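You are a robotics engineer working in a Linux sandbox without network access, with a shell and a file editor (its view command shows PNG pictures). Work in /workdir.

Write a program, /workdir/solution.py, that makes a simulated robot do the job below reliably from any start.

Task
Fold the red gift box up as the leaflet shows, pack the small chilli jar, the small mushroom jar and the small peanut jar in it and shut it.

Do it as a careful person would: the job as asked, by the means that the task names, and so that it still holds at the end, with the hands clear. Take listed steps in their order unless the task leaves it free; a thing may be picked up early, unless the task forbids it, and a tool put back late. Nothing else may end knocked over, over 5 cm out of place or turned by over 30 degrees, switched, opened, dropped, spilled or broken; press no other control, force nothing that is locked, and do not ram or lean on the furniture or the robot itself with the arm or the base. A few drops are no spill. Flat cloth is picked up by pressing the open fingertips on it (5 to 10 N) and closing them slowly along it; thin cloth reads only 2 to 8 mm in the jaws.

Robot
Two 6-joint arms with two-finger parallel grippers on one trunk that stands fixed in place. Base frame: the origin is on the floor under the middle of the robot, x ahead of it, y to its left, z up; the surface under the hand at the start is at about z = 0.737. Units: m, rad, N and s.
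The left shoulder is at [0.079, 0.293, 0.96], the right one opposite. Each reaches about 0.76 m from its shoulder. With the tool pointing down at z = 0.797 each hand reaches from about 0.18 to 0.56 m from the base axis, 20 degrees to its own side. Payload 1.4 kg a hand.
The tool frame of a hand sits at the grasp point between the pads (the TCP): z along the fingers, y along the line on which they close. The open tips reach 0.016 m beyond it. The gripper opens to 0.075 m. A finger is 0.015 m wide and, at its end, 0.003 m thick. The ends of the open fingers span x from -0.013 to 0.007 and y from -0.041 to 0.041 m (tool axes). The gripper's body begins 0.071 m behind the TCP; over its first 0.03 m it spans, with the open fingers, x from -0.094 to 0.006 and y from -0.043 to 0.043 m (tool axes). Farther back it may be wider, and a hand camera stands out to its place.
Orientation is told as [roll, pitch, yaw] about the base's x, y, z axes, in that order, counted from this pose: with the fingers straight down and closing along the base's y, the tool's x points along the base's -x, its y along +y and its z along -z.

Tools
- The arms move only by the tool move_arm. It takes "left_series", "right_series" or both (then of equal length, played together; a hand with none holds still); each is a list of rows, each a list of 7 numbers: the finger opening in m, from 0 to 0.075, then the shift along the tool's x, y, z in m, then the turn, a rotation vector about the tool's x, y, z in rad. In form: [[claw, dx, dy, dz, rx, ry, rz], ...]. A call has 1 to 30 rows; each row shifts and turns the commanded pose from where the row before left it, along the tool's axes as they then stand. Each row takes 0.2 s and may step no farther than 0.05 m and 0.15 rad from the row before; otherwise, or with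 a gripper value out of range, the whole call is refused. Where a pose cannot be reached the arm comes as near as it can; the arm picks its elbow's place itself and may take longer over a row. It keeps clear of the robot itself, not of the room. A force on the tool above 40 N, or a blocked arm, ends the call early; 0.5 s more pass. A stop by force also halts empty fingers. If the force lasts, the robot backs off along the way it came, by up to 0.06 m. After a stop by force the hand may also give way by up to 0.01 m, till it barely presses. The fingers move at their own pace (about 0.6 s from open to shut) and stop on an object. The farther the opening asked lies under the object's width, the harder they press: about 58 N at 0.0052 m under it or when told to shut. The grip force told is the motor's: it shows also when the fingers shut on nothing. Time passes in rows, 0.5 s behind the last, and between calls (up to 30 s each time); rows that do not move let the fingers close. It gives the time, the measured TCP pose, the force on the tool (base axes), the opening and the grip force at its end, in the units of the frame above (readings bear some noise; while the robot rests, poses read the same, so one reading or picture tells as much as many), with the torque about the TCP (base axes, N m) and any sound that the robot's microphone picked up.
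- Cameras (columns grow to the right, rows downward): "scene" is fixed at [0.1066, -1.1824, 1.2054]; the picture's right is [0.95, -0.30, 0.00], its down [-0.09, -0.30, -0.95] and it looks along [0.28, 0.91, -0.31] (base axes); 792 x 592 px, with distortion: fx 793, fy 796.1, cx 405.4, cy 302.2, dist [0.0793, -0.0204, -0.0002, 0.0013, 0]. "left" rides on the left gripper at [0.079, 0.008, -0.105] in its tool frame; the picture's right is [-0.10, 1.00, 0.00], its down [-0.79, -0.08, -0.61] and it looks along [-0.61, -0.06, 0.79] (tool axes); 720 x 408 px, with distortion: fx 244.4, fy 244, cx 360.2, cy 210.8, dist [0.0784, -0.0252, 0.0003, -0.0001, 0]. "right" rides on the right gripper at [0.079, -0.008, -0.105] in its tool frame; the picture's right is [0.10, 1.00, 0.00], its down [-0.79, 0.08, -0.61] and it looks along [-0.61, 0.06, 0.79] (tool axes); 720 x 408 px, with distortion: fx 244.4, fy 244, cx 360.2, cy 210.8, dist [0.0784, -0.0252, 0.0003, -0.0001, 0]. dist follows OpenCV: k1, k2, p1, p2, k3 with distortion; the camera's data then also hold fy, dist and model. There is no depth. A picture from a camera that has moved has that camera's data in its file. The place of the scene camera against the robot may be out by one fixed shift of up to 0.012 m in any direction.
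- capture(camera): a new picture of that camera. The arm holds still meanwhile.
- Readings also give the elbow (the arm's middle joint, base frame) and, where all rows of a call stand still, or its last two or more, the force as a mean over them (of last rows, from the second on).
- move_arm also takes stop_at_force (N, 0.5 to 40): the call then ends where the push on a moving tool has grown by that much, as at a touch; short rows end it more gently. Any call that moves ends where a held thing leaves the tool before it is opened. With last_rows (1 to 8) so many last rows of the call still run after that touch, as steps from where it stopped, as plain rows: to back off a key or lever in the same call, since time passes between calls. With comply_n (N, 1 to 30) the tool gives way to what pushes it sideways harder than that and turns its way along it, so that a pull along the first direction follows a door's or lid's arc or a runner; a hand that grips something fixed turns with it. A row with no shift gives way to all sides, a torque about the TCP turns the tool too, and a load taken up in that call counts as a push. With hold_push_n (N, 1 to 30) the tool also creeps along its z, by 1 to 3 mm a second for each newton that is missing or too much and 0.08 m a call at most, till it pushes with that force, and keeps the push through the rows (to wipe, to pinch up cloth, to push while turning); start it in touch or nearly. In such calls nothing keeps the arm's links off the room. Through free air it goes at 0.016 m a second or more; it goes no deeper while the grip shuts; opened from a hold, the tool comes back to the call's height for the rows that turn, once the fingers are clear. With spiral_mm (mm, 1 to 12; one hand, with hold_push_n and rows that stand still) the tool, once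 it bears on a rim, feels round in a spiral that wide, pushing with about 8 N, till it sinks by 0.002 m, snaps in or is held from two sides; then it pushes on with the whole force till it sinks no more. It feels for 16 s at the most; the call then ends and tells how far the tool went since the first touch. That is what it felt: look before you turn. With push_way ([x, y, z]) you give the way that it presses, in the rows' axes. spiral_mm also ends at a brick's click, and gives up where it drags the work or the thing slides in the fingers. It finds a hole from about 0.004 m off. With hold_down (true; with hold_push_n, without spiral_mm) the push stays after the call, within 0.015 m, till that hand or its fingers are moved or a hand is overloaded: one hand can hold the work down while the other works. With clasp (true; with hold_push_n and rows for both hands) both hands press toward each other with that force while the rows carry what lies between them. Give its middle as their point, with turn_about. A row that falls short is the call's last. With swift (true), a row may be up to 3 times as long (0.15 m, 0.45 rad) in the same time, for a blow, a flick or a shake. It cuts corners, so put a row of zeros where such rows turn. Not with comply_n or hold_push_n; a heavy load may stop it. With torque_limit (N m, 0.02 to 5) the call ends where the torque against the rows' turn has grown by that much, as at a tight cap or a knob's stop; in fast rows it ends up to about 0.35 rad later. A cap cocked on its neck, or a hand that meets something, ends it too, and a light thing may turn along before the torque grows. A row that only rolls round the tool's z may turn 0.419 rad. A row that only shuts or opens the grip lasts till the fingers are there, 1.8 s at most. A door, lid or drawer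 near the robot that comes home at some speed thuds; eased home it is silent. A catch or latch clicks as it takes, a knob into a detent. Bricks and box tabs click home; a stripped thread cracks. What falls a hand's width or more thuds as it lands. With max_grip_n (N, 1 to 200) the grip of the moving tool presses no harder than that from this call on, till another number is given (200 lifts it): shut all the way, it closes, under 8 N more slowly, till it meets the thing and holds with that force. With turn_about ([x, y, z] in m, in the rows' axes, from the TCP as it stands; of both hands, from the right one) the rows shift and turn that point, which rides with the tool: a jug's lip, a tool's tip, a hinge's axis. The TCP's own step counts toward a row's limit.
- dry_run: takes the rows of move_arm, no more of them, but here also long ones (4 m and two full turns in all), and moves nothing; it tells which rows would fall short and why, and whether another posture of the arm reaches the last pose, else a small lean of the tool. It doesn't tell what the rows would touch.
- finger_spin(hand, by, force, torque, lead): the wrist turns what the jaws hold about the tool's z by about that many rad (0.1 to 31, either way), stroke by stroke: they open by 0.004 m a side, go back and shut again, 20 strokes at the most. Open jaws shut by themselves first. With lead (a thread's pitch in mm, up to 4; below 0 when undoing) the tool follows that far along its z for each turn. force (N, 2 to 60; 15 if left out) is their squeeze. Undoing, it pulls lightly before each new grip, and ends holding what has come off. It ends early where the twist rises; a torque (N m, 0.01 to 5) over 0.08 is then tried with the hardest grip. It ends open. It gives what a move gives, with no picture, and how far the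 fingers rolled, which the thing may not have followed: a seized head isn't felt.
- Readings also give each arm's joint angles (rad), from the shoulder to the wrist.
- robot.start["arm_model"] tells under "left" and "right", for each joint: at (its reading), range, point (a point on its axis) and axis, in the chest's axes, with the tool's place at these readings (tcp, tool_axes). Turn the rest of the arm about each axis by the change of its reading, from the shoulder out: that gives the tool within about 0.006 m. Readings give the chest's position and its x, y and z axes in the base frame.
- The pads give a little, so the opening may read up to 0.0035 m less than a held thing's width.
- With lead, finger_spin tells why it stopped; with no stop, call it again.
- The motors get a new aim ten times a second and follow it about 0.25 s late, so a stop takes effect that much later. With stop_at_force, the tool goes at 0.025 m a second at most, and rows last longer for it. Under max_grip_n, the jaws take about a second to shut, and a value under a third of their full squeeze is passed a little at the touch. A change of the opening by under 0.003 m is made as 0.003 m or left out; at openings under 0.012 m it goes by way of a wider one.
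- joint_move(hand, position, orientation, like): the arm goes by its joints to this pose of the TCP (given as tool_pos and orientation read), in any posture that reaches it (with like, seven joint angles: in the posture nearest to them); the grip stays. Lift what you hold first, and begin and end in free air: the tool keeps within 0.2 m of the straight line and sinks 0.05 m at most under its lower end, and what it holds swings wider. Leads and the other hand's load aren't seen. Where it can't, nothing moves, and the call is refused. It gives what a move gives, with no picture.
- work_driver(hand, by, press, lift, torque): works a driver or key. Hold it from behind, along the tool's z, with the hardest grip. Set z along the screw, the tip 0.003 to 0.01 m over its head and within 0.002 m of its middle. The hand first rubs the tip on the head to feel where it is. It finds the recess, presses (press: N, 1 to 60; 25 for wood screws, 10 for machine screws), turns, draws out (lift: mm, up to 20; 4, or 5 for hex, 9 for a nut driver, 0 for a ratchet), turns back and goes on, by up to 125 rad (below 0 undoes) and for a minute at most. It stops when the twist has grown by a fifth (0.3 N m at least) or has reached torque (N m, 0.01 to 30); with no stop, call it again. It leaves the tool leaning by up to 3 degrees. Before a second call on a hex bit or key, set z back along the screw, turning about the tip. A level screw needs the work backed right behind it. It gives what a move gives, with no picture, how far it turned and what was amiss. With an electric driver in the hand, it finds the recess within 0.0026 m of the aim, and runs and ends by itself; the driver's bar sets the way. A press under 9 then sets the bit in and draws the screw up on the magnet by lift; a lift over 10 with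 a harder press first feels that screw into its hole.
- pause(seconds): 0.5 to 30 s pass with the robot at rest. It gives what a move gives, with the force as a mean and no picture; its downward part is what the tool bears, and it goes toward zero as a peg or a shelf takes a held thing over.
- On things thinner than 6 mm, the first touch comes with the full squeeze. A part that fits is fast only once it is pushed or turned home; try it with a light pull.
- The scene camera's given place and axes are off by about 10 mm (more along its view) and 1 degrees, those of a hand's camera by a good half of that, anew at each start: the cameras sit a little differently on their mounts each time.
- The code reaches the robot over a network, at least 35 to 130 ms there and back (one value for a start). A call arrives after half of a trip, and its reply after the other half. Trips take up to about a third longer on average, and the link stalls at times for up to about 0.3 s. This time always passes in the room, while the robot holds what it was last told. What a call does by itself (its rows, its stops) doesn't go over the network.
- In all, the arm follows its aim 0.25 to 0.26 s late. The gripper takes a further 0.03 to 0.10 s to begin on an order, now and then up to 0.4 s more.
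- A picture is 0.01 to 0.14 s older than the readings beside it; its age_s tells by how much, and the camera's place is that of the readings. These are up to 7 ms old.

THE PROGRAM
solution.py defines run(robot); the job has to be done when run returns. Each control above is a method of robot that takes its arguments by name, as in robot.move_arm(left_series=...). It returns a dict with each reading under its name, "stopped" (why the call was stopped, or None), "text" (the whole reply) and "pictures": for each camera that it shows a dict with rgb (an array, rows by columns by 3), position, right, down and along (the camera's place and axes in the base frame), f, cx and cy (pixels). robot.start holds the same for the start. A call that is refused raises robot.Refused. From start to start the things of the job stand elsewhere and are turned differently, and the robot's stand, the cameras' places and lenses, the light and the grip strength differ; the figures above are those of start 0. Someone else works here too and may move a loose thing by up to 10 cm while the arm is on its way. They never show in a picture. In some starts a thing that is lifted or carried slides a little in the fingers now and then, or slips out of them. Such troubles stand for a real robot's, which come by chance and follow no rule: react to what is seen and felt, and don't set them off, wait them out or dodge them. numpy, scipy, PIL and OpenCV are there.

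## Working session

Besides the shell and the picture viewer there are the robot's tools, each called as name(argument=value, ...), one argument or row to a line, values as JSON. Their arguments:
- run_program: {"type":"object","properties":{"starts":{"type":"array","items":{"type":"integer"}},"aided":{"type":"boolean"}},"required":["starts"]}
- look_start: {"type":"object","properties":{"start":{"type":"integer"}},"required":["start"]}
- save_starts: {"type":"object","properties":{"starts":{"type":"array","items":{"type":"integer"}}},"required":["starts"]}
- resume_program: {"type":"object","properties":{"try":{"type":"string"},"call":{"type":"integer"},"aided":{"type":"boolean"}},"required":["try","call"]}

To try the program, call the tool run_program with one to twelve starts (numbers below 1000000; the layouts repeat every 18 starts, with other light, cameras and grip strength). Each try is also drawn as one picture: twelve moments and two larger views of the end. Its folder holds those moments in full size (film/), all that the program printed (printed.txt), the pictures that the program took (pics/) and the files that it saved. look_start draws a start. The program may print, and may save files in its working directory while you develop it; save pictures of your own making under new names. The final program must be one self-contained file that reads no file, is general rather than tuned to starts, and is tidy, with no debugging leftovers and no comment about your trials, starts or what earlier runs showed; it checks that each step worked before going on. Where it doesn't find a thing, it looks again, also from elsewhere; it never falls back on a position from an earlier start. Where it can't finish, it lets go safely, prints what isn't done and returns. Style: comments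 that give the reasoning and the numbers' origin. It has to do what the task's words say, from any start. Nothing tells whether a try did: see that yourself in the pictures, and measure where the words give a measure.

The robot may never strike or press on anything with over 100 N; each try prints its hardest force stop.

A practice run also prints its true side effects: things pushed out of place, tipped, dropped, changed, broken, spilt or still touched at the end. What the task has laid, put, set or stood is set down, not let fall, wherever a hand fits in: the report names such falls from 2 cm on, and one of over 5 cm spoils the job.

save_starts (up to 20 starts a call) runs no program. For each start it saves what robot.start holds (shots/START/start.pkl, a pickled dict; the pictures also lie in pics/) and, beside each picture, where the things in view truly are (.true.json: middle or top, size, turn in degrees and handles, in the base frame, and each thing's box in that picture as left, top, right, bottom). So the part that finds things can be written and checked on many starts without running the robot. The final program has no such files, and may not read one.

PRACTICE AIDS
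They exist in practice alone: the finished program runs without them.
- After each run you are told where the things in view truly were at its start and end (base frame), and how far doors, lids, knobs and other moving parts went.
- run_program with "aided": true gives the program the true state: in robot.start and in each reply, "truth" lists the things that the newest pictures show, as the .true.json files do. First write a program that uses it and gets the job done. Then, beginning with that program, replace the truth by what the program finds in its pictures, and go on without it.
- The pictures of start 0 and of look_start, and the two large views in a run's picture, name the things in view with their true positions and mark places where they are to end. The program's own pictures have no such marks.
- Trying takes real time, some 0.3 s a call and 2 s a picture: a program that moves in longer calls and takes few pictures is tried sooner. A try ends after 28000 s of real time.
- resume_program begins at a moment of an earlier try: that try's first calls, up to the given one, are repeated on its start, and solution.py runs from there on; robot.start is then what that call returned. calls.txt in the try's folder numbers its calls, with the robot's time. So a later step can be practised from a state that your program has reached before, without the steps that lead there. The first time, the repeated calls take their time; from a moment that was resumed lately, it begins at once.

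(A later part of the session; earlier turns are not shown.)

```bash
cd /workdir && cat src/e_steps.py src/e_bench.py
```

```text
from g_tray import *
# ------------------------------------------------------------------------------------------
# The lid, and the order of it all
# ------------------------------------------------------------------------------------------


class Job(Folder):
    def crease_wings(self):
        """Both hands pinch a wing each and bend it in, so that their pulls on the box cancel."""
        box = self.box

        def at(wing, back=0, grip=0):
            folds = {'right lid wing': wing}
            own, shift = box.folded('right lid wing', folds)
            axes = own @ hand(0, 90, 0, np.interp(wing, (0, 70), (26, 12)))
            return {arm: [box.aim(own @ vec(180, -120, 1.5) + shift, axes, grip, TIP + back * Z,
                                  mirror=arm.side > 0, folds=folds)] for arm in self.arms}
        self.fly(at(12, 55, 50))
        self.follow(at(8, 0, 50))
        self.pinch(*self.arms)
        for wing in (50, 98):
            self.follow(at(wing))
        self.note('wing')
        self.move(at(48))
        self.move(at(48, 0, 20), wait=2)
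        self.move(at(48, 45, 20))
        self.rest()
        self.track({'left lid wing': 48, 'right lid wing': 48, 'lid': 1})

    def clamp_front(self, arm):
        """Holds the box down by its front wall, from the side."""
        def at(back):
            return self.box.aim((-63, -40, 44), hand(0, 56, 90), 25, TIP + back * Z, mirror=arm.side > 0)
        self.fly({arm: at(130)})
        self.follow({arm: [at(50), at(0)]}, step=25)
        self.pinch(arm)
        arm.trim = np.zeros(6)
        self.move({arm: replace(arm.aim, press=-15 * Z)})
        self.track({}, self.other(arm))
        return at

    def release(self, arm):
        self.move({arm: self.slack(arm)})
        self.move({arm: replace(arm.aim, grip=25)}, wait=2)
        self.move({arm: arm.aim.backed(130)})
        self.rest()

    def centre(self):
        """Draws the box back to its place by the front wall."""
        box = self.box
        arm = self.left if box.origin[1] > 0 else self.right
        at = self.clamp_front(arm)
        self.move({arm: self.slack(arm)})
        box.origin[:2], box.yaw = (TRAY_X, 0), 0.0
        self.move({arm: replace(at(0), grip=0)}, 10)
        self.settle(arm, within=2)
        self.release(arm)
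        self.track()

    def squeeze_wing(self, arm):
        """Squeezes a wing flat against the lid: only then does it stay square enough to go in."""
        box = self.box
        self.clamp_front(self.other(arm))

        def at(wing, gap=0, out=36):
            axes = hand(0, np.interp(wing - gap, (30, 75), (66, 72)), 90 + box.angles['lid'])
            return against(box, 'right lid wing', (194, -92.3 - out), {'right lid wing': wing}, axes,
                           out * sin(wing) + 20, 1, gap, 0 if gap else 2.8, arm.side > 0)
        self.fly({arm: at(48, 18, 68)}, True)
        self.follow({arm: [at(48, 10)]})
        for wing in (75, 105, 135):
            self.follow({arm: [at(wing)]}, 3)
            self.note('wing %d' % wing)
        self.move({arm: replace(at(175, 0.1, 30), grip=0, point=finger(-arm.side, 6))}, 8, wait=3)
        self.note('wing %.1f' % arm.width)
        flat = 3.5 < arm.width < 8  # two layers of card
        arm.trim = np.zeros(6)
        self.move({arm: at(135, 1)}, wait=1)
        self.move({arm: [at(110, 1), at(90, 5), at(85, 50)]}, 20)
        self.release(self.other(arm))
        if flat:
            box.locked.add(arm.name + ' lid wing')
        self.track({arm.name + ' lid wing': 91, 'lid': 1})

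    def crease_flap(self):
        box, arm = self.box, self.right
        self.clamp_front(self.left)

        def at(flap, lid, back=0, grip=0, load=0):
            folds = {'flap': flap, 'lid': lid}
            own, shift = box.folded('flap', folds)
            return box.aim(own @ vec(282, -72, 1.5) + shift, own @ hand(0, 90, 0, 22), grip,
                           TIP + back * Z, -load * box.folded('lid', folds)[0][:, 2], folds=folds)
        now = box.angles['flap'], box.angles['lid']
        self.fly({arm: at(*now, 70, 50)})
        self.follow({arm: [at(*now, 30, 50), at(*now, 0, 50)]})
        self.pinch(arm)
        # The lid is leaned back meanwhile, to where the wrist can follow.
        for flap, lid in ((35, -8), (70, -18), (101, -24)):
            self.follow({arm: [at(flap, lid, load=3)]})
        self.settle(arm, within=3)
        self.note('flap')
        arm.trim = np.zeros(6)
        self.move({arm: [at(80, -16, load=1.5), at(48, -4)]})
        self.move({arm: at(48, -4, 0, 25)}, wait=2)
        self.move({arm: at(48, -4, 100, 25)})
        self.release(self.left)
        self.track({'flap': 49, 'lid': -2})

    def tuck(self):
        """The flap clears the front wall only if it is bent beyond 104 degrees. One finger keeps it
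        so, the other brings the lid down, and the left hand stands behind the box as a stop."""
        box, arm = self.box, self.right
        lid_now, flap_now = box.angles['lid'], box.angles['flap']

        def push(lid, flap, gap=0):
            folds = {'back wall': 91, 'lid': lid, 'flap': flap}
            own, shift = box.folded('flap', folds)
            share = np.clip((flap - flap_now) / (14 + 0.75 * flap_now), 0, 1)
            return box.aim(own @ vec(284, 12, -gap) + shift,
                           hand(np.interp(lid, (0, 45, 70), (15, 0, 12)), 25, 90), 60, vec(7, 30, 16),
                           box.folded('lid', folds)[0] @ vec(-4.2, 0, 0.6) * share, folds=folds)
        self.fly({arm: push(lid_now, flap_now, 30).moved(-150 * Y)})
        self.follow({arm: [push(lid_now, flap_now, gap) for gap in (30, 4)]}, step=30)
        self.move({arm: [push(lid_now + (42 - lid_now) * share, max(80, flap_now + 15))
                         for share in (0.25, 0.6, 1)]}, 10)
        self.note('tuck')
        self.track({'lid': 45, 'flap': 80}, self.left)
        self.bear_on({self.left: box.aim((75, 17, 3), hand(0, -52))}, 14, 120)
        box.origin += box.axes[:, 0] * (box.own(self.left.where())[0] - 70)
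        for lid, flap in ((47, 97), (51, 112), (56, 115), (61, 115), (66, 114), (70, 112)):
            self.move({arm: push(lid, flap)}, 12)
            miss = self.settle(arm, within=4, most=10)
            self.note('tuck')
        if miss > 15:
            raise Failed('the flap did not go in')
        # The front finger rises over the wall and goes well clear, or it would wedge the lid.
        rear = box.own(arm.where(vec(7, -33, 16)))
        arm.trim = np.zeros(6)
        self.move({arm: self.on_lid(*rear)}, 8, wait=1)
        self.note('tuck')
        self.follow({arm: [self.on_lid(x, 10, max(rear[2], 80)) for x in (-5, -28)]}, 4, 8)
        self.note('tuck')
        self.press_lid()

    def on_lid(self, *spot, press=None):
        return self.box.aim(spot, hand(-4, 25, 90), OPEN, vec(7, -40, 16), press=press)

    def press_lid(self):
        arm = self.right
        if self.left.aim.press is None:
            self.hop({arm: self.on_lid(-28, 10, 125)}, 150)
            self.move({arm: self.on_lid(-28, 10, 80)}, 8)
        self.move({arm: [self.on_lid(-28, 10, 67, press=-force * Z) for force in (2, 12)]}, 5, wait=1)
        self.note('tuck')
        self.let_up(*[arm for arm in self.arms if arm.aim.press is not None], height=110)
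        self.rest()
        self.track({'lid': 90, 'flap': 90})

    def begin(self):
        self.seek_jars(self.survey(OVERVIEWS + HIGH_VIEWS))
        # The lid must be in reach, and should lie no farther out than the blank did, since the
        # leaflet stands there; nearer than 270 the cameras meet the robot's stand.
        self.flat_x = np.clip(self.box.world(OUTLINE)[:, 0].max() - 328, 272, 300)

    def square_up(self):
        self.rest()
        self.slide(self.flat_x, (20, -135))
        self.survey(LOW_VIEWS)

    def next_step(self):
        """The first of the leaflet's steps that is not done, going by what was last seen."""
        if not self.box or any(place is None for place in self.jars.values()):
            return 'find the box and the jars', self.begin
        angles, locked = self.box.angles, self.box.locked
        folding = 'front wall' not in locked
        astray = np.linalg.norm(self.box.origin[:2] - (TRAY_X + 10, 0)) > 35 or abs(self.box.yaw) > 8
        steps = [
            (folding and any(map(in_the_way, self.jars.values())), 'move the jars aside', self.clear_table),
            (len(self.rounds) < 2, 'lay the blank straight', self.square_up),
            (angles['back wall'] < 20, 'raise the back wall', self.raise_back),
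            (angles['back wall'] < 41 and angles['front wall'] < 45, 'crease the back wall', self.flip_back),
            (angles['front wall'] < 45, 'fold the front wall', self.raise_front),
            ('right back ear' not in locked, 'fold the right ears in', partial(self.fold_ears, self.right)),
            ('left back ear' not in locked, 'fold the left ears in', partial(self.fold_ears, self.left)),
            ('right outer wall' not in locked, 'fold the right wall', self.right_side),
            (folding, 'fold the left wall', self.left_side),
            (astray and angles['lid'] < 45, 'put the box straight', self.centre),
            (self.jars, 'pack the jars', self.pack),
            (min(angles['left lid wing'], angles['right lid wing']) < 30, 'bend the wings', self.crease_wings),
            *[(f'{arm.name} lid wing' not in locked, f'fold the {arm.name} wing in',
               partial(self.squeeze_wing, arm)) for arm in self.arms],
            (angles['flap'] < 30 and angles['lid'] < 25, 'fold the flap', self.crease_flap),
            (angles['lid'] < 62, 'tuck the flap in', self.tuck),
            (angles['lid'] < 86, 'press the lid shut', self.press_lid),
        ]
        return next(((words, step) for due, words, step in steps if due), None)

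    def recover(self, attempt):
        self.back_off(attempt)
        if self.box:
            self.track({name: max(sprung_back(most), 0) for name, most in self.bent.items()
                        if name not in self.box.locked})
            if self.jars and (len(self.rounds) < 2 or 'front wall' in self.box.locked):
                self.seek_jars()
                self.rest()

    def work(self):
        tries = Counter()
        while due := self.next_step():
            words, step = due
            tries[words] += 1
            if tries[words] > (8 if 'jars' in words else 4):
                raise Failed('it failed again and again')
            try:
                step()
            except (Failed, self.robot.Refused) as trouble:
                print(f'Could not {words}: {trouble}. Trying again.')
                for attempt in range(3):
                    try:
                        self.recover(attempt)
                        break
                    except (Failed, self.robot.Refused):
                        if attempt == 2:
                            raise


def run(robot):
    job = Job(robot)
    try:
        job.work()
        print('The box is folded, packed and shut.')
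    except (Failed, robot.Refused) as trouble:
        print(f'Gave up ({trouble}). Not done: {job.next_step()[0]}, and all that follows it.')
from d_track import *
# ------------------------------------------------------------------------------------------
# Moves and looks that all steps share. Poses are written for the right hand; the left one
# takes their mirror image.
# ------------------------------------------------------------------------------------------

ROOM = Box(0, 0, TABLE_GUESS, 0)
REST = (330, -230, 195), hand(0, 35, 5)  # clear of the upright lid, with all of the box in view
OVERVIEWS = [((330, -270, 190), hand(3)), ((400, -290, 190), hand(30))]
# The arms' errors show only in unlike postures: first high ones, then ones as low as the work.
HIGH_VIEWS = [((340, -130, 170), hand(5)), ((340, -150, 130), hand(0, 45)),
              ((330, -165, 130), hand(15, 0, 80))]
LOW_VIEWS = [((290, -170, 60), hand(0, 20, 85)), ((340, -110, 60), hand(25)),
             ((470, -150, 50), hand(0, 5)), ((420, -130, 70), hand(0, 60)), REST]


class Bench(Rig):
    def __init__(self, robot):
        super().__init__(robot)
        self.box = None
        self.rounds = []

    def note(self, *a, **k):
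        pass

    def other(self, arm):
        return self.left if arm is self.right else self.right

    def look(self, *arms):
        return [View(self.robot.capture(camera=arm.name)['pictures'][arm.name], arm)
                for arm in arms or self.arms]

    def take_pose(self, pose, *arms):
        self.fly({arm: ROOM.aim(*pose, OPEN, mirror=arm.side > 0) for arm in arms or self.arms})

    def rest(self, *arms):
        self.take_pose(REST, *arms)
        if any(np.abs(arm.told - arm.motors).max() > 0.05 for arm in arms or self.arms):
            self.note('resync')
            self.aim_anew()  # in free air, friction leaves a joint no more than 0.03 rad off

    def survey(self, poses):
        """Finds the flat blank, the table's height and the arms' errors; returns the pictures."""
        for _ in range(3):
            views = []
            for pose in poses:
                self.take_pose(pose)
                views += self.look()
            sights = [(view, sight_blank(view, self.box or search_blank(view, TABLE_GUESS)))
                      for view in views]
            sights = [(view, sight) for view, sight in sights if sight]
            if all(sum(view.arm is arm for view, _ in sights) > 1 for arm in self.arms):
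                self.box, misfit = calibrate(self.arms, self.rounds + [sights])
                self.note('survey %d %.1f' % (len(sights), misfit), True)
                if misfit < 12:  # else the blank was moved between two pictures
                    self.rounds.append(sights)
                    for view in views:
                        view.camera = view.camera_with(view.arm.errors)
                    return views
            self.box = None
        raise Failed('the flat box was not found')

    def track(self, expected=(), *arms):
        """Looks where the box is now. `expected` names the creases that were just worked, and the
        angles that they should have."""
        box = self.box
        views = self.look(*arms)
        for wide in (False, True):
            fitted = deepcopy(box)
            if Fit(views, fitted, dict(expected)).run(wide) < (0.12 if wide else 0.06):
                vars(box).update(vars(fitted))
                return
        raise Failed('the box does not look as it should')

    def hop(self, aims, height=110):
        """Takes the hands up, over the box's walls and down to their aims."""
        def raised(aim):
            return aim.moved(max(self.box.origin[2] + height - aim.at[2], 0) * Z)
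        low = {arm: raised(arm.aim) for arm in aims if raised(arm.aim).at[2] > arm.aim.at[2]}
        if low:
            self.fly(low, True)
        self.fly({arm: raised(aim) for arm, aim in aims.items()})
        self.fly(aims, True)

    def bear_on(self, aims, force, height=50):
        """Presses fingertips down. They touch first: a press in the air would throw them aside."""
        self.fly({arm: aim.backed(height) for arm, aim in aims.items()})
        self.move({arm: aim.moved(3 * Z) for arm, aim in aims.items()})
        self.move({arm: [replace(aim, press=-3 * Z), replace(aim, press=-force * Z)]
                   for arm, aim in aims.items()})

    def slack(self, arm):
        """The aim at which the hand stays where it is and no longer presses."""
        arm.trim = np.zeros(6)
        return replace(arm.aim, at=arm.where(), press=None, load=np.zeros(3))

    def let_up(self, *arms, height=50):
        here = {arm: self.slack(arm) for arm in arms}
        self.move({arm: [aim, aim.moved(8 * Z), aim.moved(8 * Z).backed(height)]
                   for arm, aim in here.items()})

    def pinch(self, *arms):
        """Shuts the fingers on card, which then reads 2 mm."""
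        self.move({arm: replace(arm.aim, grip=0) for arm in arms}, wait=3)
        self.note('pinch ' + ' '.join('%.1f' % arm.width for arm in arms))
        if not all(1.0 < arm.width < 5.0 for arm in arms):
            raise Failed('the fingers missed the card')

    def slide(self, x, spot=(-20, -195), within=10):
        """Drags the blank under the fingertips of both hands till it lies square before the
        robot, its middle at `x`."""
        box = self.box
        goal = Box(x, 0, box.origin[2], 0)
        for _ in range(5):
            way = goal.origin - box.origin
            if np.abs(way).max() < within and abs(box.yaw) < within / 3:
                return
            count = int(max(np.linalg.norm(way) / 25, abs(box.yaw) / 8)) + 2
            places = [Box(*(box.origin + share * way), box.yaw * (1 - share))
                      for share in np.linspace(0, 1.08, count)]  # it lags behind the fingers
            paths = {arm: self.drag_path(arm, places, spot) for arm in self.arms}
            self.fly({arm: path[0].backed(70, grip=OPEN) for arm, path in paths.items()})
            if not box.angles['back wall'] and not any(map(self.shows_in_place, self.look())):
                self.rest()
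                self.track()
                continue
            # The fingers hold on the card with a friction of 0.7, the card on the table with 0.4.
            self.bear_on({arm: path[0] for arm, path in paths.items()}, 8, 55)
            self.follow({arm: [replace(aim, press=-8 * Z) for aim in path[1:]]
                         for arm, path in paths.items()}, step=15)
            self.settle(*self.arms, within=3)
            box.origin, box.yaw = goal.origin.copy(), 0.0
            self.note('slid')
            self.let_up(*self.arms)
            self.rest()
            self.track()
        raise Failed('the blank does not slide')

    def shows_in_place(self, view):
        seen = deepcopy(self.box)
        return Fit([view], seen, {}).run() < 0.1 and np.linalg.norm(seen.origin - self.box.origin) < 20

    def drag_path(self, arm, places, spot):
        """Aims for pressing on the blank in all these places, as upright as the arm can."""
        for pitch, yaw in product((0, 10, 20, 30, 40), (0, 30, 60, 90)):
            path = [place.aim((*spot, CARD), hand(pitch, yaw=yaw), mirror=arm.side > 0)
                    for place in places]
            if arm.reaches(path[0].backed(70), path[0], path[-1], path[-1].backed(60)):
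                return path
        raise Failed('the blank is out of reach')

    def let_go(self, arm):
        self.move({arm: replace(arm.aim, grip=min(arm.width + 25, OPEN))}, wait=3, max_grip_n=200)

    def back_off(self, attempt):
        """Lets go of whatever the hands hold and takes them clear, the one that holds the box last:
        back along the fingers, or at a later attempt straight up and in the other order."""
        arms = sorted(self.arms, key=lambda arm: arm.aim.press is not None)[::(-1) ** attempt]
        for arm in arms:
            arm.forget_aim()
        self.aim_anew()
        for arm in arms:
            self.let_go(arm)
            if arm.aim.at[2] < TABLE_GUESS + 170 or abs(arm.aim.at[1]) < 180:
                ways = [arm.aim.backed(distance) for distance in (90, 60, 30) if not attempt]
                away = next((aim for aim in ways if arm.solve(aim, arm.goal)[1] < 1), arm.aim.moved(30 * Z))
                above = away.moved(max(TABLE_GUESS + 120 - away.at[2], 0) * Z)
                self.move({arm: [away, above] if arm.solve(above, arm.goal)[1] < 1 else away})
        self.rest()
```

```bash
cd /workdir && cat src/a_base.py src/b_arm.py
```

```text
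"""Folds the red gift box as its leaflet shows, packs the three jars and shuts the lid.

Lengths are in mm, forces in N and the angles of creases and of the hand in degrees; only the
calls to the robot use m and rad.
"""
from collections import Counter
from copy import deepcopy
from dataclasses import dataclass, field, replace
from functools import cached_property, partial
from itertools import product

import cv2
import numpy as np
from scipy.ndimage import map_coordinates
from scipy.optimize import least_squares
from scipy.spatial.transform import Rotation

X, Y, Z = np.eye(3)
MIRROR = np.diag([1.0, -1.0, 1.0])
DOWN = np.diag([-1.0, 1.0, -1.0])  # the tool's axes at roll = pitch = yaw = 0
TABLE_GUESS = 740.0  # the table lies within about 10 mm of this; the cameras give the rest


class Failed(Exception):
    """A step could not be done; the text says which."""


def vec(*values):
    return np.array(values, float)


def unit(v):
    return v / np.maximum(np.linalg.norm(v, axis=-1, keepdims=True), 1e-9)


def turn(rotation_vector):
    return cv2.Rodrigues(np.asarray(rotation_vector, float))[0]


def turn_vector(matrix):
    return Rotation.from_matrix(matrix).as_rotvec()


def about(axis, degrees):
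    return turn(axis * np.radians(degrees))


def sin(degrees):
    return np.sin(np.radians(degrees))


def cos(degrees):
    return np.cos(np.radians(degrees))


def hand(ahead=0.0, left=0.0, spin=0.0, yaw=0.0):
    """Tool axes: the hand is spun about its fingers, these are swung from straight down toward
    +y (left) and then toward +x (ahead), and the whole is turned about the vertical."""
    return about(Z, yaw) @ about(Y, -ahead) @ about(X, left) @ about(Z, spin) @ DOWN
from a_base import *
# ------------------------------------------------------------------------------------------
# The arms
# ------------------------------------------------------------------------------------------

OPEN = 75.0
TIP = vec(1, 0, 16)  # the middle of the shut fingers' ends, in the tool frame
PALM = vec(6, 0, -63)  # the edge of the gripper's body between the fingers, on the camera's side
CAMERA, WRIST = vec(88, 0, -117), vec(-45, 0, -190)
STAND_FRONT, STAND_BOTTOM, STAND_TOP = 150, 793, 895  # of the plate that carries the arms, by dry runs
JOINTS = [0, 1, 3, 4, 5, 6]  # of the seven angles that are told, the third never moves
# Measured by pressing on the table and comparing the joints' aims, readings and torques.
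GIVE = vec(10, 5, 12, 12, 14, 10) / 100  # the links yield this much more than the motors read
STIFFNESS = vec(80, 80, 80, 10, 10, 10) * 1e3 / (1 + GIVE)  # N mm / rad
FRICTION = vec(300, 800, 500, 200, 100, 60)  # N mm
# The elbow and the wrist sag under the hand's weight by this many rad per mm that the hand
# stands out from them; the motors' readings do not show it, the hand's camera does.
SAG = vec(0, 0.7, 2.2, 7.0, 0, 0) * 1e-5
# How far an arm may differ from its readings at a start (one standard deviation): joint zeros,
# then shift and turn of the arm's foot, then shift and turn of the camera on its mount.
ERROR_SIZES = np.r_[[0.015] * 3, [0.05] * 3, [8] * 3, [0.008] * 3, [5] * 3, [0.01] * 3]


@dataclass
class Aim:
    """Where a point of the tool is to be, and with what force it is to bear on the work."""
    at: np.ndarray
    axes: np.ndarray
    grip: float = 0.0
    point: np.ndarray = field(default_factory=lambda: TIP)
    load: np.ndarray = field(default_factory=lambda: np.zeros(3))  # expected; the place counts
    press: np.ndarray = None  # kept; along it the tool goes wherever the work lets it
    folds: dict = field(default_factory=dict)  # the angles to which it bends creases

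    def moved(self, shift, **changes):
        return replace(self, at=self.at + shift, **changes)

    def backed(self, distance, **changes):
        """Drawn back along the fingers."""
        return self.moved(-distance * self.axes[:, 2], **changes)

    def world(self, points):
        return self.at + (np.asarray(points) - self.point) @ self.axes.T


class Arm:
    """One arm's geometry, its errors as the cameras found them, and what it was last told."""

    def __init__(self, start, name):
        self.name = name
        self.side = 1 if name == 'left' else -1
        model = start['arm_model'][name]
        chest, origin = np.array(start['chest axes']).T, np.array(start['chest position'])
        self.zero = np.array(model['at'])[JOINTS]
        self.limits = np.array(model['range'])[JOINTS].T
        self.points = (np.array(model['point'])[JOINTS] @ chest.T + origin) * 1e3
        self.axes = unit(np.array(model['axis'])[JOINTS] @ chest.T)
        self.tcp = (chest @ model['tcp'] + origin) * 1e3
        self.tool = Rotation.from_matrix(chest @ np.array(model['tool_axes']).T).as_matrix()
        self.errors = np.zeros(len(ERROR_SIZES))
        self.told = self.zero
        self.read(start)
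        self.grip = self.width
        self.forget_aim()
        place, axes = self.chain(self.q)[:2]
        centre, view = camera_of(start['pictures'][name])
        self.mount = axes.T @ (centre - place), axes.T @ view

    def read(self, reply):
        """Takes the joint angles from the tool's pose, which is told with more digits."""
        place = np.array(reply[self.name + '_tool_pos']) * 1e3
        axes = Rotation.from_euler('xyz', reply[self.name + '_orientation']).as_matrix() @ DOWN
        seed = np.array(reply[self.name + '_joint angles'])[JOINTS]
        self.motors = self.invert(self.chain, place, axes, seed, margin=-0.2)[0]
        self.q = self.motors - GIVE * (self.told - self.motors)
        self.width = reply[self.name + '_gripper_width'] * 1e3

    def forget_aim(self):
        self.told = self.goal = self.q = self.motors
        self.trim = np.zeros(6)
        place, axes = self.pose(self.q)[:2]
        self.aim = Aim(place + axes @ TIP, axes, self.grip)

    def chain(self, q):
        """The tool's place and axes and the joints' points and axes, as the robot reckons."""
        axes, shift = np.eye(3), np.zeros(3)
        points, lines = np.empty((2, 6, 3))
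        for i in range(6):
            points[i], lines[i] = axes @ self.points[i] + shift, axes @ self.axes[i]
            axes = axes @ turn(self.axes[i] * (q[i] - self.zero[i]))
            shift = points[i] - axes @ self.points[i]
        return axes @ self.tcp + shift, axes @ self.tool, points, lines

    def pose(self, q, errors=None):
        """The same as chain, but where the tool truly is at these readings."""
        errors = self.errors if errors is None else errors
        place, axes, points, lines = self.chain(q)
        lever = place + axes @ vec(-40, 0, -90) - points  # to the middle of the hand
        sag = SAG * (lines[:, 1] * lever[:, 0] - lines[:, 0] * lever[:, 1])
        place, axes, points, lines = self.chain(q + errors[:6] + sag)
        tilt, foot = turn(errors[9:12]), self.points[0]
        return (foot + errors[6:9] + tilt @ (place - foot), tilt @ axes,
                points + errors[6:9], lines)

    def invert(self, forward, place, axes, q, margin=0.02):
        """Joint angles for a pose, and by how many mm they miss it (1 rad counts as 200 mm)."""
        for _ in range(40):
            now, now_axes, points, lines = forward(q)
            miss = np.r_[place - now, 200 * turn_vector(axes @ now_axes.T)]
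            if np.linalg.norm(miss) < 0.05:
                break
            jacobian = np.vstack([np.cross(lines, now - points).T, 200 * lines.T])
            step = jacobian.T @ np.linalg.solve(jacobian @ jacobian.T + 10 * np.eye(6), miss)
            step *= min(1, 0.4 / np.abs(step).max())
            q = np.clip(q + step, self.limits[0] + margin, self.limits[1] - margin)
        return q, np.linalg.norm(miss)

    def solve(self, aim, seed=None):
        seed = self.zero if seed is None else seed
        return self.invert(self.pose, aim.at - aim.axes @ aim.point, aim.axes, seed)

    def reaches(self, *aims):
        """Whether it can take these poses, with its camera and wrist clear of its own stand."""
        for aim in aims:
            for (x, _, z), radius in zip(aim.world([CAMERA, WRIST]), (20, 45)):
                if np.hypot(max(x - STAND_FRONT, 0), max(z - STAND_TOP, 0)) < radius + 25:
                    return False
            q, miss = self.solve(aim)
            if miss > 1 or np.any(np.abs(q - self.limits) < 0.07):
                return False
        return True

    def leeway(self, q):
        """How much nearer the hand may come. The robot keeps the camera 34 mm from its stand, and
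        goes by the joints' aims for that, not by where they truly are."""
        place, axes = self.chain(q)[:2]
        x, _, z = place + axes @ CAMERA
        past = max(z - STAND_TOP, STAND_BOTTOM - z, 0)
        return x - STAND_FRONT - np.sqrt(35 ** 2 - past ** 2) if past < 35 else np.inf

    def off_stand(self, q):
        place, axes = self.chain(q)[:2]
        return q if self.leeway(q) > 0 else self.invert(self.chain, place - self.leeway(q) * X, axes, q)[0]

    def where(self, point=None):
        place, axes = self.pose(self.q)[:2]
        return place + axes @ (self.aim.point if point is None else point)

    def levers(self, q, point):
        """Each joint's torque for each newton along x, y and z at a point of the tool."""
        place, axes, points, lines = self.pose(q)
        return np.cross(lines, place + axes @ point - points)

    def force_of(self, stretch):
        """The force at the aimed point that best explains a stretch of the soft joints."""
        levers = self.levers(self.q, self.aim.point) / FRICTION[:, None]
        return np.linalg.lstsq(levers, stretch * STIFFNESS / FRICTION, rcond=None)[0]

    def force(self):
        """What the tool now exerts, to within the joints' friction: 1 N across, 3 N upright."""
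        return self.force_of(self.told - self.q)

    def stretch(self, force):
        return self.levers(self.goal, self.aim.point) @ force / STIFFNESS

    def plan(self, aim, step, straight):
        """Joint aims, one for each row, from the last aim to this one.

        The wrist gives way by 7 mm for each newton, so the joints are aimed beyond their goal
        by as much as the force will push them back."""
        first, before, lead = self.goal, self.aim, self.told - self.goal
        goal, miss = self.solve(aim, first if straight else None)
        if miss > 12:
            raise Failed(f'the {self.name} hand does not reach {np.round(aim.at)}')
        self.goal, self.aim = goal, aim
        new_lead = self.trim + self.stretch(aim.load + (0 if aim.press is None else aim.press))
        origin = before.at + before.axes @ (aim.point - before.point)
        swing = turn_vector(aim.axes @ before.axes.T)
        count = int(max(np.linalg.norm(aim.at - origin) / step,
                        np.abs(goal + new_lead - self.told).max() / 0.12)) + 1
        path, q = [], first
        for share in np.arange(1, count) / count:
            if straight:
                q = self.solve(replace(aim, at=origin + share * (aim.at - origin),
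                                       axes=turn(share * swing) @ before.axes), q)[0]
            else:
                q = first + share * (goal - first)
            path.append(q + lead + share * (new_lead - lead))
        path = np.clip(path + [goal + new_lead], self.limits[0] + 0.01, self.limits[1] - 0.01)
        self.told = self.off_stand(path[-1])
        return [(self.off_stand(q), aim.grip) for q in path]

    def learn(self, most):
        """Adds what the arm fell short by to its later aims, up to a force of `most`."""
        goal, aim = self.goal, self.aim
        if aim.press is not None:
            way = unit(aim.press)
            goal = self.solve(aim.moved(way * (way @ (self.where() - aim.at))), goal)[0]
        self.trim = self.trim + 0.8 * (goal - self.q)
        if aim.press is not None:
            self.trim -= self.stretch(way * (way @ self.force_of(self.trim)))
        self.trim *= min(1, most / (np.linalg.norm(self.force_of(self.trim)) + 1e-9))
        self.trim = np.clip(self.trim, -0.25, 0.25)

    def miss(self):
        off = self.where() - self.aim.at
        if self.aim.press is not None:
            off -= unit(self.aim.press) * (unit(self.aim.press) @ off)
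        return np.linalg.norm(off)


def camera_of(picture):
    axes = np.array([picture['right'], picture['down'], picture['along']]).T
    return np.array(picture['position']) * 1e3, Rotation.from_matrix(axes).as_matrix()


def rows_along(paths, wait):
    """The rows of move_arm that lead each arm along its list of (joint aims, opening)."""
    rows = {arm: [] for arm in paths}
    for i in range(1, max(map(len, paths.values())) + wait):
        legs = {}
        for arm, path in paths.items():
            (q0, _), (q1, grip) = path[min(i - 1, len(path) - 1)], path[min(i, len(path) - 1)]
            (p0, axes0), (p1, axes1) = arm.chain(q0)[:2], arm.chain(q1)[:2]
            legs[arm] = grip, axes0.T @ (p1 - p0), turn_vector(axes0.T @ axes1)
        # A row may step 50 mm and 0.15 rad.
        parts = int(max(max(np.linalg.norm(shift) / 49, np.linalg.norm(swing) / 0.148)
                        for _, shift, swing in legs.values())) + 1
        for arm, (grip, shift, swing) in legs.items():
            for k in range(parts):
                own = turn(swing * k / parts).T @ shift / parts
                rows[arm].append(np.r_[grip / 1e3, own / 1e3, swing / parts].tolist())
    return rows


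class Rig:
    """Moves the two arms."""

    def __init__(self, robot):
        self.robot = robot
        self.left, self.right = self.arms = [Arm(robot.start, name) for name in ('left', 'right')]
        self.heard = ''
        self.bent = Counter()  # how far each crease has been bent at the most

    def move(self, aims, step=30.0, straight=True, wait=0, **options):
        """Takes each arm in `aims` through its aim or list of aims, `step` mm to the row."""
        paths = {arm: [(arm.told, arm.grip)] for arm in aims}
        before = {arm: (arm.told, arm.goal, arm.aim) for arm in aims}
        try:
            for arm, wanted in aims.items():
                for aim in wanted if isinstance(wanted, list) else [wanted]:
                    paths[arm] += arm.plan(aim, step, straight)
                    self.bent |= Counter(aim.folds)
        except Failed:
            for arm in aims:
                arm.told, arm.goal, arm.aim = before[arm]
            raise
        carrying = any(arm.width > 35 and arm.grip == arm.aim.grip == 0 for arm in aims)
        rows = rows_along(paths, wait)
        for _ in range(6):
            why = self.play(rows, options)
            if not why:
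                return
            pressing = [arm for arm in aims if arm.aim.press is not None and arm.aim.press[2] < -13]
            # Card that gives way between the fingers ends a call, and so may a firm press when the
            # joints' friction adds to it. Either way the move goes on from there.
            if 'force on the tool' in why and pressing:
                for arm in pressing:
                    arm.plan(replace(arm.aim, press=0.8 * arm.aim.press), step, straight)
            elif carrying or 'left the tool' not in why:
                raise Failed('a move ended early: ' + why)
            self.aim_anew()
            rows = rows_along({arm: [(arm.told, arm.aim.grip)] for arm in aims}, 3 + wait)
        raise Failed('a move keeps ending early')

    def aim_anew(self):
        """A stop makes the robot forget both hands' aims, from which all rows count. This tells
        it them again, outright."""
        for arm in self.arms:
            place, axes = arm.chain(arm.told)[:2]
            reply = self.robot.joint_move(
                hand=arm.name, position=(place / 1e3).tolist(), like=np.insert(arm.told, 2, 0).tolist(),
                orientation=Rotation.from_matrix(axes @ DOWN).as_euler('xyz').tolist())
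            arm.read(reply)

    def play(self, rows, options):
        """Returns why the call ended early, if it did."""
        for first in range(0, len(next(iter(rows.values()))), 30):
            series = {arm.name + '_series': own[first:first + 30] for arm, own in rows.items()}
            reply = self.robot.move_arm(**series, **options)
            for arm in self.arms:
                arm.read(reply)
            for arm in rows:
                arm.grip = series[arm.name + '_series'][-1][0] * 1e3
            lines = reply['text'].split('\n')
            self.heard += ' '.join(line for line in lines if 'sound' in line or 'heard' in line)
            why = reply['stopped'] or ' '.join(line for line in lines if 'out of reach' in line)
            if why:
                return why
        return None

    def settle(self, *arms, within=1.0, most=6.0, tries=4):
        """Corrects the arms till they are at their aims; returns the largest miss that is left."""
        for _ in range(tries):
            off = [arm for arm in arms if arm.miss() > within]
            if not off:
                break
            for arm in off:
                arm.learn(most)
            self.move({arm: arm.aim for arm in off})
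        return max(arm.miss() for arm in arms)

    def follow(self, paths, most=6.0, step=12.0):
        """Leads the arms from aim to aim, and makes up at each for what the last fell short."""
        for aims in zip(*paths.values()):
            self.move(dict(zip(paths, aims)), step)
            for arm in paths:
                arm.learn(most)

    def fly(self, aims, straight=False):
        """A quick move through free air, where earlier corrections no longer apply."""
        for arm in aims:
            arm.trim = np.zeros(6)
        self.move(aims, 45.0, straight)
```

```bash
cd /workdir && cat src/f_jars.py src/c_box.py
```

```text
from e_bench import *
# ------------------------------------------------------------------------------------------
# The jars
# ------------------------------------------------------------------------------------------

JAR_GRASP = vec(-3, 0, 0)  # the point of the tool that goes to the jar's axis, 27 mm up
# Places clear of the blank and of the hands that fold it, on the left or mirrored on the right.
PARKING = [(612, 275), (612, 188), (540, 335), (470, 405), (385, 405), (540, 420), (430, 480)]
MORE_VIEWS = [((280, -300, 150), hand(-30)), ((270, -470, 190), hand(yaw=-80)), REST,
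              ((330, -420, 190), hand(10, yaw=-30)), ((420, -260, 190), hand(35, 25))]
LOW_PARTS = [(0, 42, 10), (0, -42, 10), (-20, 45, -5), (-20, -45, -5), CAMERA]  # of the open hand


def in_the_way(jar):
    """Whether the blank or a hand comes by there at less than a jar's height."""
    return any(jar[0] < x and abs(jar[1]) < y for x, y in ((500, 385), (600, 315), (900, 175)))


class Packer(Bench):
    def __init__(self, robot):
        super().__init__(robot)
        self.jars = dict.fromkeys(LID_COLOURS)  # the places of those that are not yet packed
        self.overview = []
        self.doubted = np.zeros(3)
        self.way = []  # of the jar that is carried, from where it stood

    def seek_jars(self, views=()):
        """Finds the jars, if need be from more and more places."""
        poses, missing = OVERVIEWS + MORE_VIEWS, set(self.jars)
        self.overview = list(views)
        while True:
            for name in sorted(missing) * (len(self.overview) > 3):
                place = find_jar(self.overview, name, self.box.origin[2], 0.58 if poses else 0.46)
                if place is not None:
                    self.jars[name] = place
                    missing.remove(name)
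            if not missing:
                return
            if not poses:
                raise Failed(f'the {missing.pop()} jar was not found')
            self.take_pose(poses.pop(0))
            self.overview += self.look()

    def jar_aim(self, arm, name, place, pitch):
        """How the hand can hold a jar that stands at `place`, or None."""
        way = place - arm.points[0]
        others = [jar for other, jar in self.jars.items() if other != name]
        for swing in (0, 20, -20, 40, -40, 60, -60, 80, -80):
            yaw = np.degrees(np.arctan2(way[1], way[0])) + swing
            aim = Aim(place + 27 * Z, hand(pitch, yaw=yaw), OPEN, JAR_GRASP)
            parts = np.vstack([aim.backed(distance).world(LOW_PARTS) for distance in (0, 25)])
            on_box = self.box.locked and inside(FLOOR, self.box.own(parts)[:, :2], 50).any()
            room = min([np.linalg.norm(parts - jar - 25 * Z, axis=1).min() for jar in others] + [99])
            if room > 42 and not on_box and arm.reaches(aim, aim.backed(60)):
                return aim
        return None

    def pick(self, arm, name, pitch):
        """Takes a jar; returns how far above its foot the hand holds it."""
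        place = self.jars[name]
        aim = self.jar_aim(arm, name, place, pitch)
        self.hop({arm: aim.backed(60)}, 90)
        # Someone may have moved it while the hand was on its way. If a new search finds it at the
        # same place, it was only hard to see from here.
        seen = find_jar(self.look(arm), name, place[2], 0.35, place - 24, place + 25)
        self.note('jar seen %s' % (seen if seen is None else seen - place))
        if (seen is None or np.linalg.norm(seen - place) > 12) and np.linalg.norm(place - self.doubted) > 5:
            self.doubted = place
            raise Failed(f'the {name} jar is no longer where it was')
        self.follow({arm: [aim.backed(35), aim]})
        self.settle(arm, within=2.5, tries=2)
        self.move({arm: replace(aim, grip=0)}, wait=3)
        self.note('jar %.1f' % arm.width)
        self.check_hold(arm)
        return arm.where()[2] - place[2]

    def check_hold(self, arm):
        if not 35 < arm.width < 52:
            raise Failed('the hand has no jar')

    def lifted(self, arm, aim, height):
        """Raised, and drawn in a little, since the arm reaches less far higher up."""
        return aim.moved(height * Z - 0.4 * height * unit((aim.at - arm.points[0]) * (1, 1, 0))
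                         * (np.linalg.norm((aim.at - arm.points[0])[:2]) > 420))

    def carry(self, arm, *aims):
        self.way = [arm.aim, self.lifted(arm, arm.aim, 62), *aims]
        self.move({arm: self.way[1]})
        self.fly({arm: self.way[2:]}, True)

    def let_go(self, arm):
        """A jar that is still in the hand is first taken back to where it stood."""
        if self.way and arm.grip == 0 and arm.width > 35:
            last = np.argmin([np.linalg.norm(aim.at - arm.where(JAR_GRASP)) for aim in self.way])
            self.fly({arm: self.way[max(last, 1):0:-1]}, True)
            self.set_down(arm, self.way[0])
        super().let_go(arm)

    def set_down(self, arm, goal):
        self.check_hold(arm)
        self.follow({arm: [goal.moved(35 * Z), goal.moved(8 * Z)]})
        self.move({arm: [goal, replace(goal, press=-3 * Z)]}, 4)
        self.note('jar down')
        self.check_hold(arm)
        goal = self.slack(arm)
        self.move({arm: goal})
        self.move({arm: replace(goal, grip=arm.width + 10)}, wait=2)
        self.way = []

    def park(self, name):
        """Moves a jar to the nearest free place that is out of the way."""
        jar = self.jars[name]
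        arm = self.left if jar[1] > -60 else self.right
        places = [vec(x, arm.side * y, jar[2]) for x, y in PARKING]
        places = [place for place in sorted(places, key=lambda place: np.linalg.norm(place - jar))
                  if all(np.linalg.norm(place - self.jars[other]) > 78 for other in self.jars if other != name)
                  and (np.linalg.norm(place - jar) < 80 or is_bare(self.overview, place))]
        for place, pitch in product(places, (30, 40, 50, 15)):
            goal = self.jar_aim(arm, name, place, pitch)
            if goal and self.jar_aim(arm, name, jar, pitch):
                goal = goal.moved((self.pick(arm, name, pitch) - 27) * Z, grip=0)
                self.carry(arm, self.lifted(arm, goal, 62))
                self.set_down(arm, goal)
                self.move({arm: arm.aim.backed(70, grip=OPEN)})
                self.jars[name] = place
                return
        raise Failed(f'the {name} jar cannot be moved out of the way')

    def clear_table(self):
        self.park(min((name for name in self.jars if in_the_way(self.jars[name])),
                      key=lambda name: self.jars[name][0]))

    def pack(self):
        """Two jars go to the back corners and one to the front, 15 mm or more from one another,
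        the walls, the wings and the flap. The hand leans so that it passes between the front
        wall and the upright lid."""
        box = self.box
        spot, pitch, side = [((-16, 0), 33, 1), ((22, 48), 45, 1), ((22, -48), 45, -1)][len(self.jars) - 1]
        name = max(self.jars, key=lambda name: side * self.jars[name][1])
        arm = self.left if self.jars[name][1] > -60 else self.right
        if not self.jar_aim(arm, name, self.jars[name], pitch):
            self.park(name)
        goal = box.aim((*spot, CARD + self.pick(arm, name, pitch)), hand(pitch), 0, JAR_GRASP)
        # The way leads round the lid's wing, to a gate beside the box.
        gate = box.aim((-15, arm.side * 225, 112), hand(pitch), 0, JAR_GRASP)
        behind = [gate.moved(box.axes @ (110, arm.side * 25, -20))] * int(box.own(arm.aim.at)[0] > 120)
        self.carry(arm, *behind, gate, goal.moved(80 * Z - 10 * X))
        self.settle(arm, within=3, tries=2)
        self.set_down(arm, goal)
        del self.jars[name]
        self.move({arm: [arm.aim.moved(65 * Z - 10 * X), replace(gate, grip=OPEN)]})
        self.rest()
        self.track()
from b_arm import *
# ------------------------------------------------------------------------------------------
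# The box. Its frame: the origin on the table under the middle of the floor, x toward the lid,
# y to the left. All sizes are measured on rectified hand-camera pictures of the flat blank.
# ------------------------------------------------------------------------------------------

CARD = 3.0  # thickness; the creases lie halfway up


@dataclass
class Panel:
    parent: str
    way: np.ndarray  # from its crease outward, in the flat blank
    crease: float  # how far along `way` the crease lies
    corners: np.ndarray  # of its outline in the flat blank, from the crease round to the crease

    @cached_property
    def hinge(self):
        return self.way * self.crease + Z * CARD / 2, np.cross(self.way, Z)

    @property
    def moment(self):
        """A crease yields at about 1 N mm for each mm of its length."""
        return np.linalg.norm(self.corners[0] - self.corners[-1])


def make_panels():
    def both(half):
        return half + [(x, -y) for x, y in reversed(half)]

    panels = {
        'front wall': (None, -X, 61.5, both([(-61.5, 99.8), (-126.4, 99.8), (-126.4, 11),
                                             (-118, 7), (-115.5, 2)])),
        'back wall': (None, X, 61.5, both([(61.5, 99.8), (126.5, 99.8)])),
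        'lid': ('back wall', X, 126.5, both([(126.5, 92.3), (246.4, 92.3)])),
        'flap': ('lid', X, 246.4, both([(246.4, 87.4), (286, 87.4), (294, 84.8), (302, 77),
                                        (304.7, 68)])),
    }
    for name, side in (('left', 1), ('right', -1)):
        ear = [(63.5, 99.8), (64, 154), (68, 157.8), (108.9, 157.8), (122.4, 132.5), (124.4, 99.8)]
        for part, parent, crease, corners in (
                ('front ear', 'front wall', 99.8, [(-x, y) for x, y in ear]),
                ('back ear', 'back wall', 99.8, ear),
                ('outer wall', None, 103.3, [(-62.5, 103.3), (-62.5, 168.2), (62.5, 168.2),
                                             (62.5, 103.3)]),
                ('wall top', name + ' outer wall', 168.2, [(-58.9, 168.2), (-58.7, 175.1),
                                                           (58.7, 175.1), (58.9, 168.2)]),
                ('inner wall', name + ' wall top', 175.1, [(-58.7, 175.1), (-56, 238.7),
                                                           (56, 238.7), (58.7, 175.1)]),
                ('lid wing', 'lid', 92.3, [(129, 92.3), (132.8, 107), (141.2, 119.3),
                                           (156.8, 133.7), (179.8, 148), (220.3, 148),
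                                           (239.7, 92.3)])):
            panels[f'{name} {part}'] = parent, side * Y, crease, [(x, side * y) for x, y in corners]
    return {name: Panel(*panel[:3], np.array(panel[3], float)) for name, panel in panels.items()}


PANELS = make_panels()
FLOOR = np.array([(-61.5, -103.3), (-61.5, 103.3), (61.5, 103.3), (61.5, -103.3)])


class Box:
    """Where the box stands and how far each crease is folded."""

    def __init__(self, x, y, z, yaw):
        self.origin, self.yaw = vec(x, y, z), yaw
        self.angles = dict.fromkeys(PANELS, 0.0)
        self.locked = set()  # the creases that can no longer move

    @property
    def axes(self):
        return about(Z, self.yaw)

    def lock(self, angles):
        self.angles.update(angles)
        self.locked |= set(angles)

    def world(self, points):
        return self.origin + np.asarray(points, float) @ self.axes.T

    def own(self, points):
        return (points - self.origin) @ self.axes

    def frames(self, angles=()):
        """The turn and shift that take each panel from the flat blank to where it is in the box."""
        angles, frames = {**self.angles, **dict(angles)}, {None: (np.eye(3), np.zeros(3))}
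        for name, panel in PANELS.items():
            axes, shift = frames[panel.parent]
            pivot, line = panel.hinge
            own = axes @ about(line, angles[name])
            frames[name] = own, (axes - own) @ pivot + shift
        return frames

    def folded(self, name, angles=()):
        return self.frames(angles)[name]

    def aim(self, at, axes, grip=0.0, point=TIP, load=(0, 0, 0), press=None, mirror=False,
            folds=()):
        """An aim given in the box's frame; mirrored, it is the same for the other side."""
        flip = MIRROR if mirror else np.eye(3)
        frame = self.axes @ flip
        return Aim(self.origin + frame @ at, frame @ axes @ flip, grip, flip @ point, frame @ load,
                   None if press is None else frame @ press, swapped(dict(folds), mirror))


def swapped(angles, mirror=True):
    """The same angles for the creases on the other side."""
    other = {'left': 'right', 'right': 'left'} if mirror else {}
    return {' '.join(other.get(word, word) for word in name.split()): angle
            for name, angle in angles.items()}


def inside(corners, points, margin=0.0):
    """Which of the 2D points lie in the convex hull of the corners, grown by the margin."""
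    hull = cv2.convexHull(corners.astype(np.float32))[:, 0]
    along = unit(np.roll(hull, -1, 0) - hull)
    outward = np.c_[along[:, 1], -along[:, 0]]
    return (points @ outward.T - (hull * outward).sum(1)).max(-1) < margin


def edge_points(corners, spacing=5.0):
    """Points along an open outline, clear of its corners, and the outward normals there."""
    points, normals = [], []
    for a, b in zip(corners[:-1], corners[1:]):
        length = np.linalg.norm(b - a)
        if length < 12:
            continue
        along = (b - a) / length
        normal = vec(along[1], -along[0])
        normal *= np.sign(normal @ (a - corners.mean(0)))
        for distance in np.linspace(3, length - 3, int(length / spacing)):
            points.append(a + along * distance)
            normals.append(normal)
    return np.reshape(points, (-1, 2)), np.reshape(normals, (-1, 2))


def blank_outline():
    """Points on the upper edge of the flat blank, where it borders on the table."""
    points, normals = map(np.vstack, zip(*[edge_points(p.corners) for p in PANELS.values()]))
    free = ~np.any([inside(p.corners, points + 5 * normals, 1.0) for p in PANELS.values()], 0)
    on_tab = (np.abs(points[:, 1]) > 238) & (np.abs(np.abs(points[:, 0]) - 32) < 14)
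    free &= ~on_tab
    return (np.c_[points[free], np.full(free.sum(), CARD)],
            np.c_[normals[free], np.zeros(free.sum())])


OUTLINE, OUTLINE_NORMALS = blank_outline()


def finger(side, grip):
    """The middle of one open finger's end; `side` is the sign of the tool's y."""
    return TIP + side * (grip / 2 + 1.5) * Y


def against(box, name, spot, angles, axes, grip=0.0, side=0, gap=0.0, load=0.0, mirror=False):
    """The aim at which a fingertip touches a panel's outer face when the creases stand at
    `angles`. `spot` is the place on the flat blank, `side` the finger, or 0 for both shut."""
    own, shift = box.folded(name, {**swapped(box.angles, mirror), **angles})
    normal = own[:, 2]
    reach = np.abs(normal @ axes) @ (6, 1.5 if side else 3, 0)  # half the fingertip's size
    return box.aim(own @ vec(*spot, 0) + shift - (reach + gap) * normal, axes, grip,
                   finger(side, grip), load * normal, mirror=mirror, folds=angles)
```

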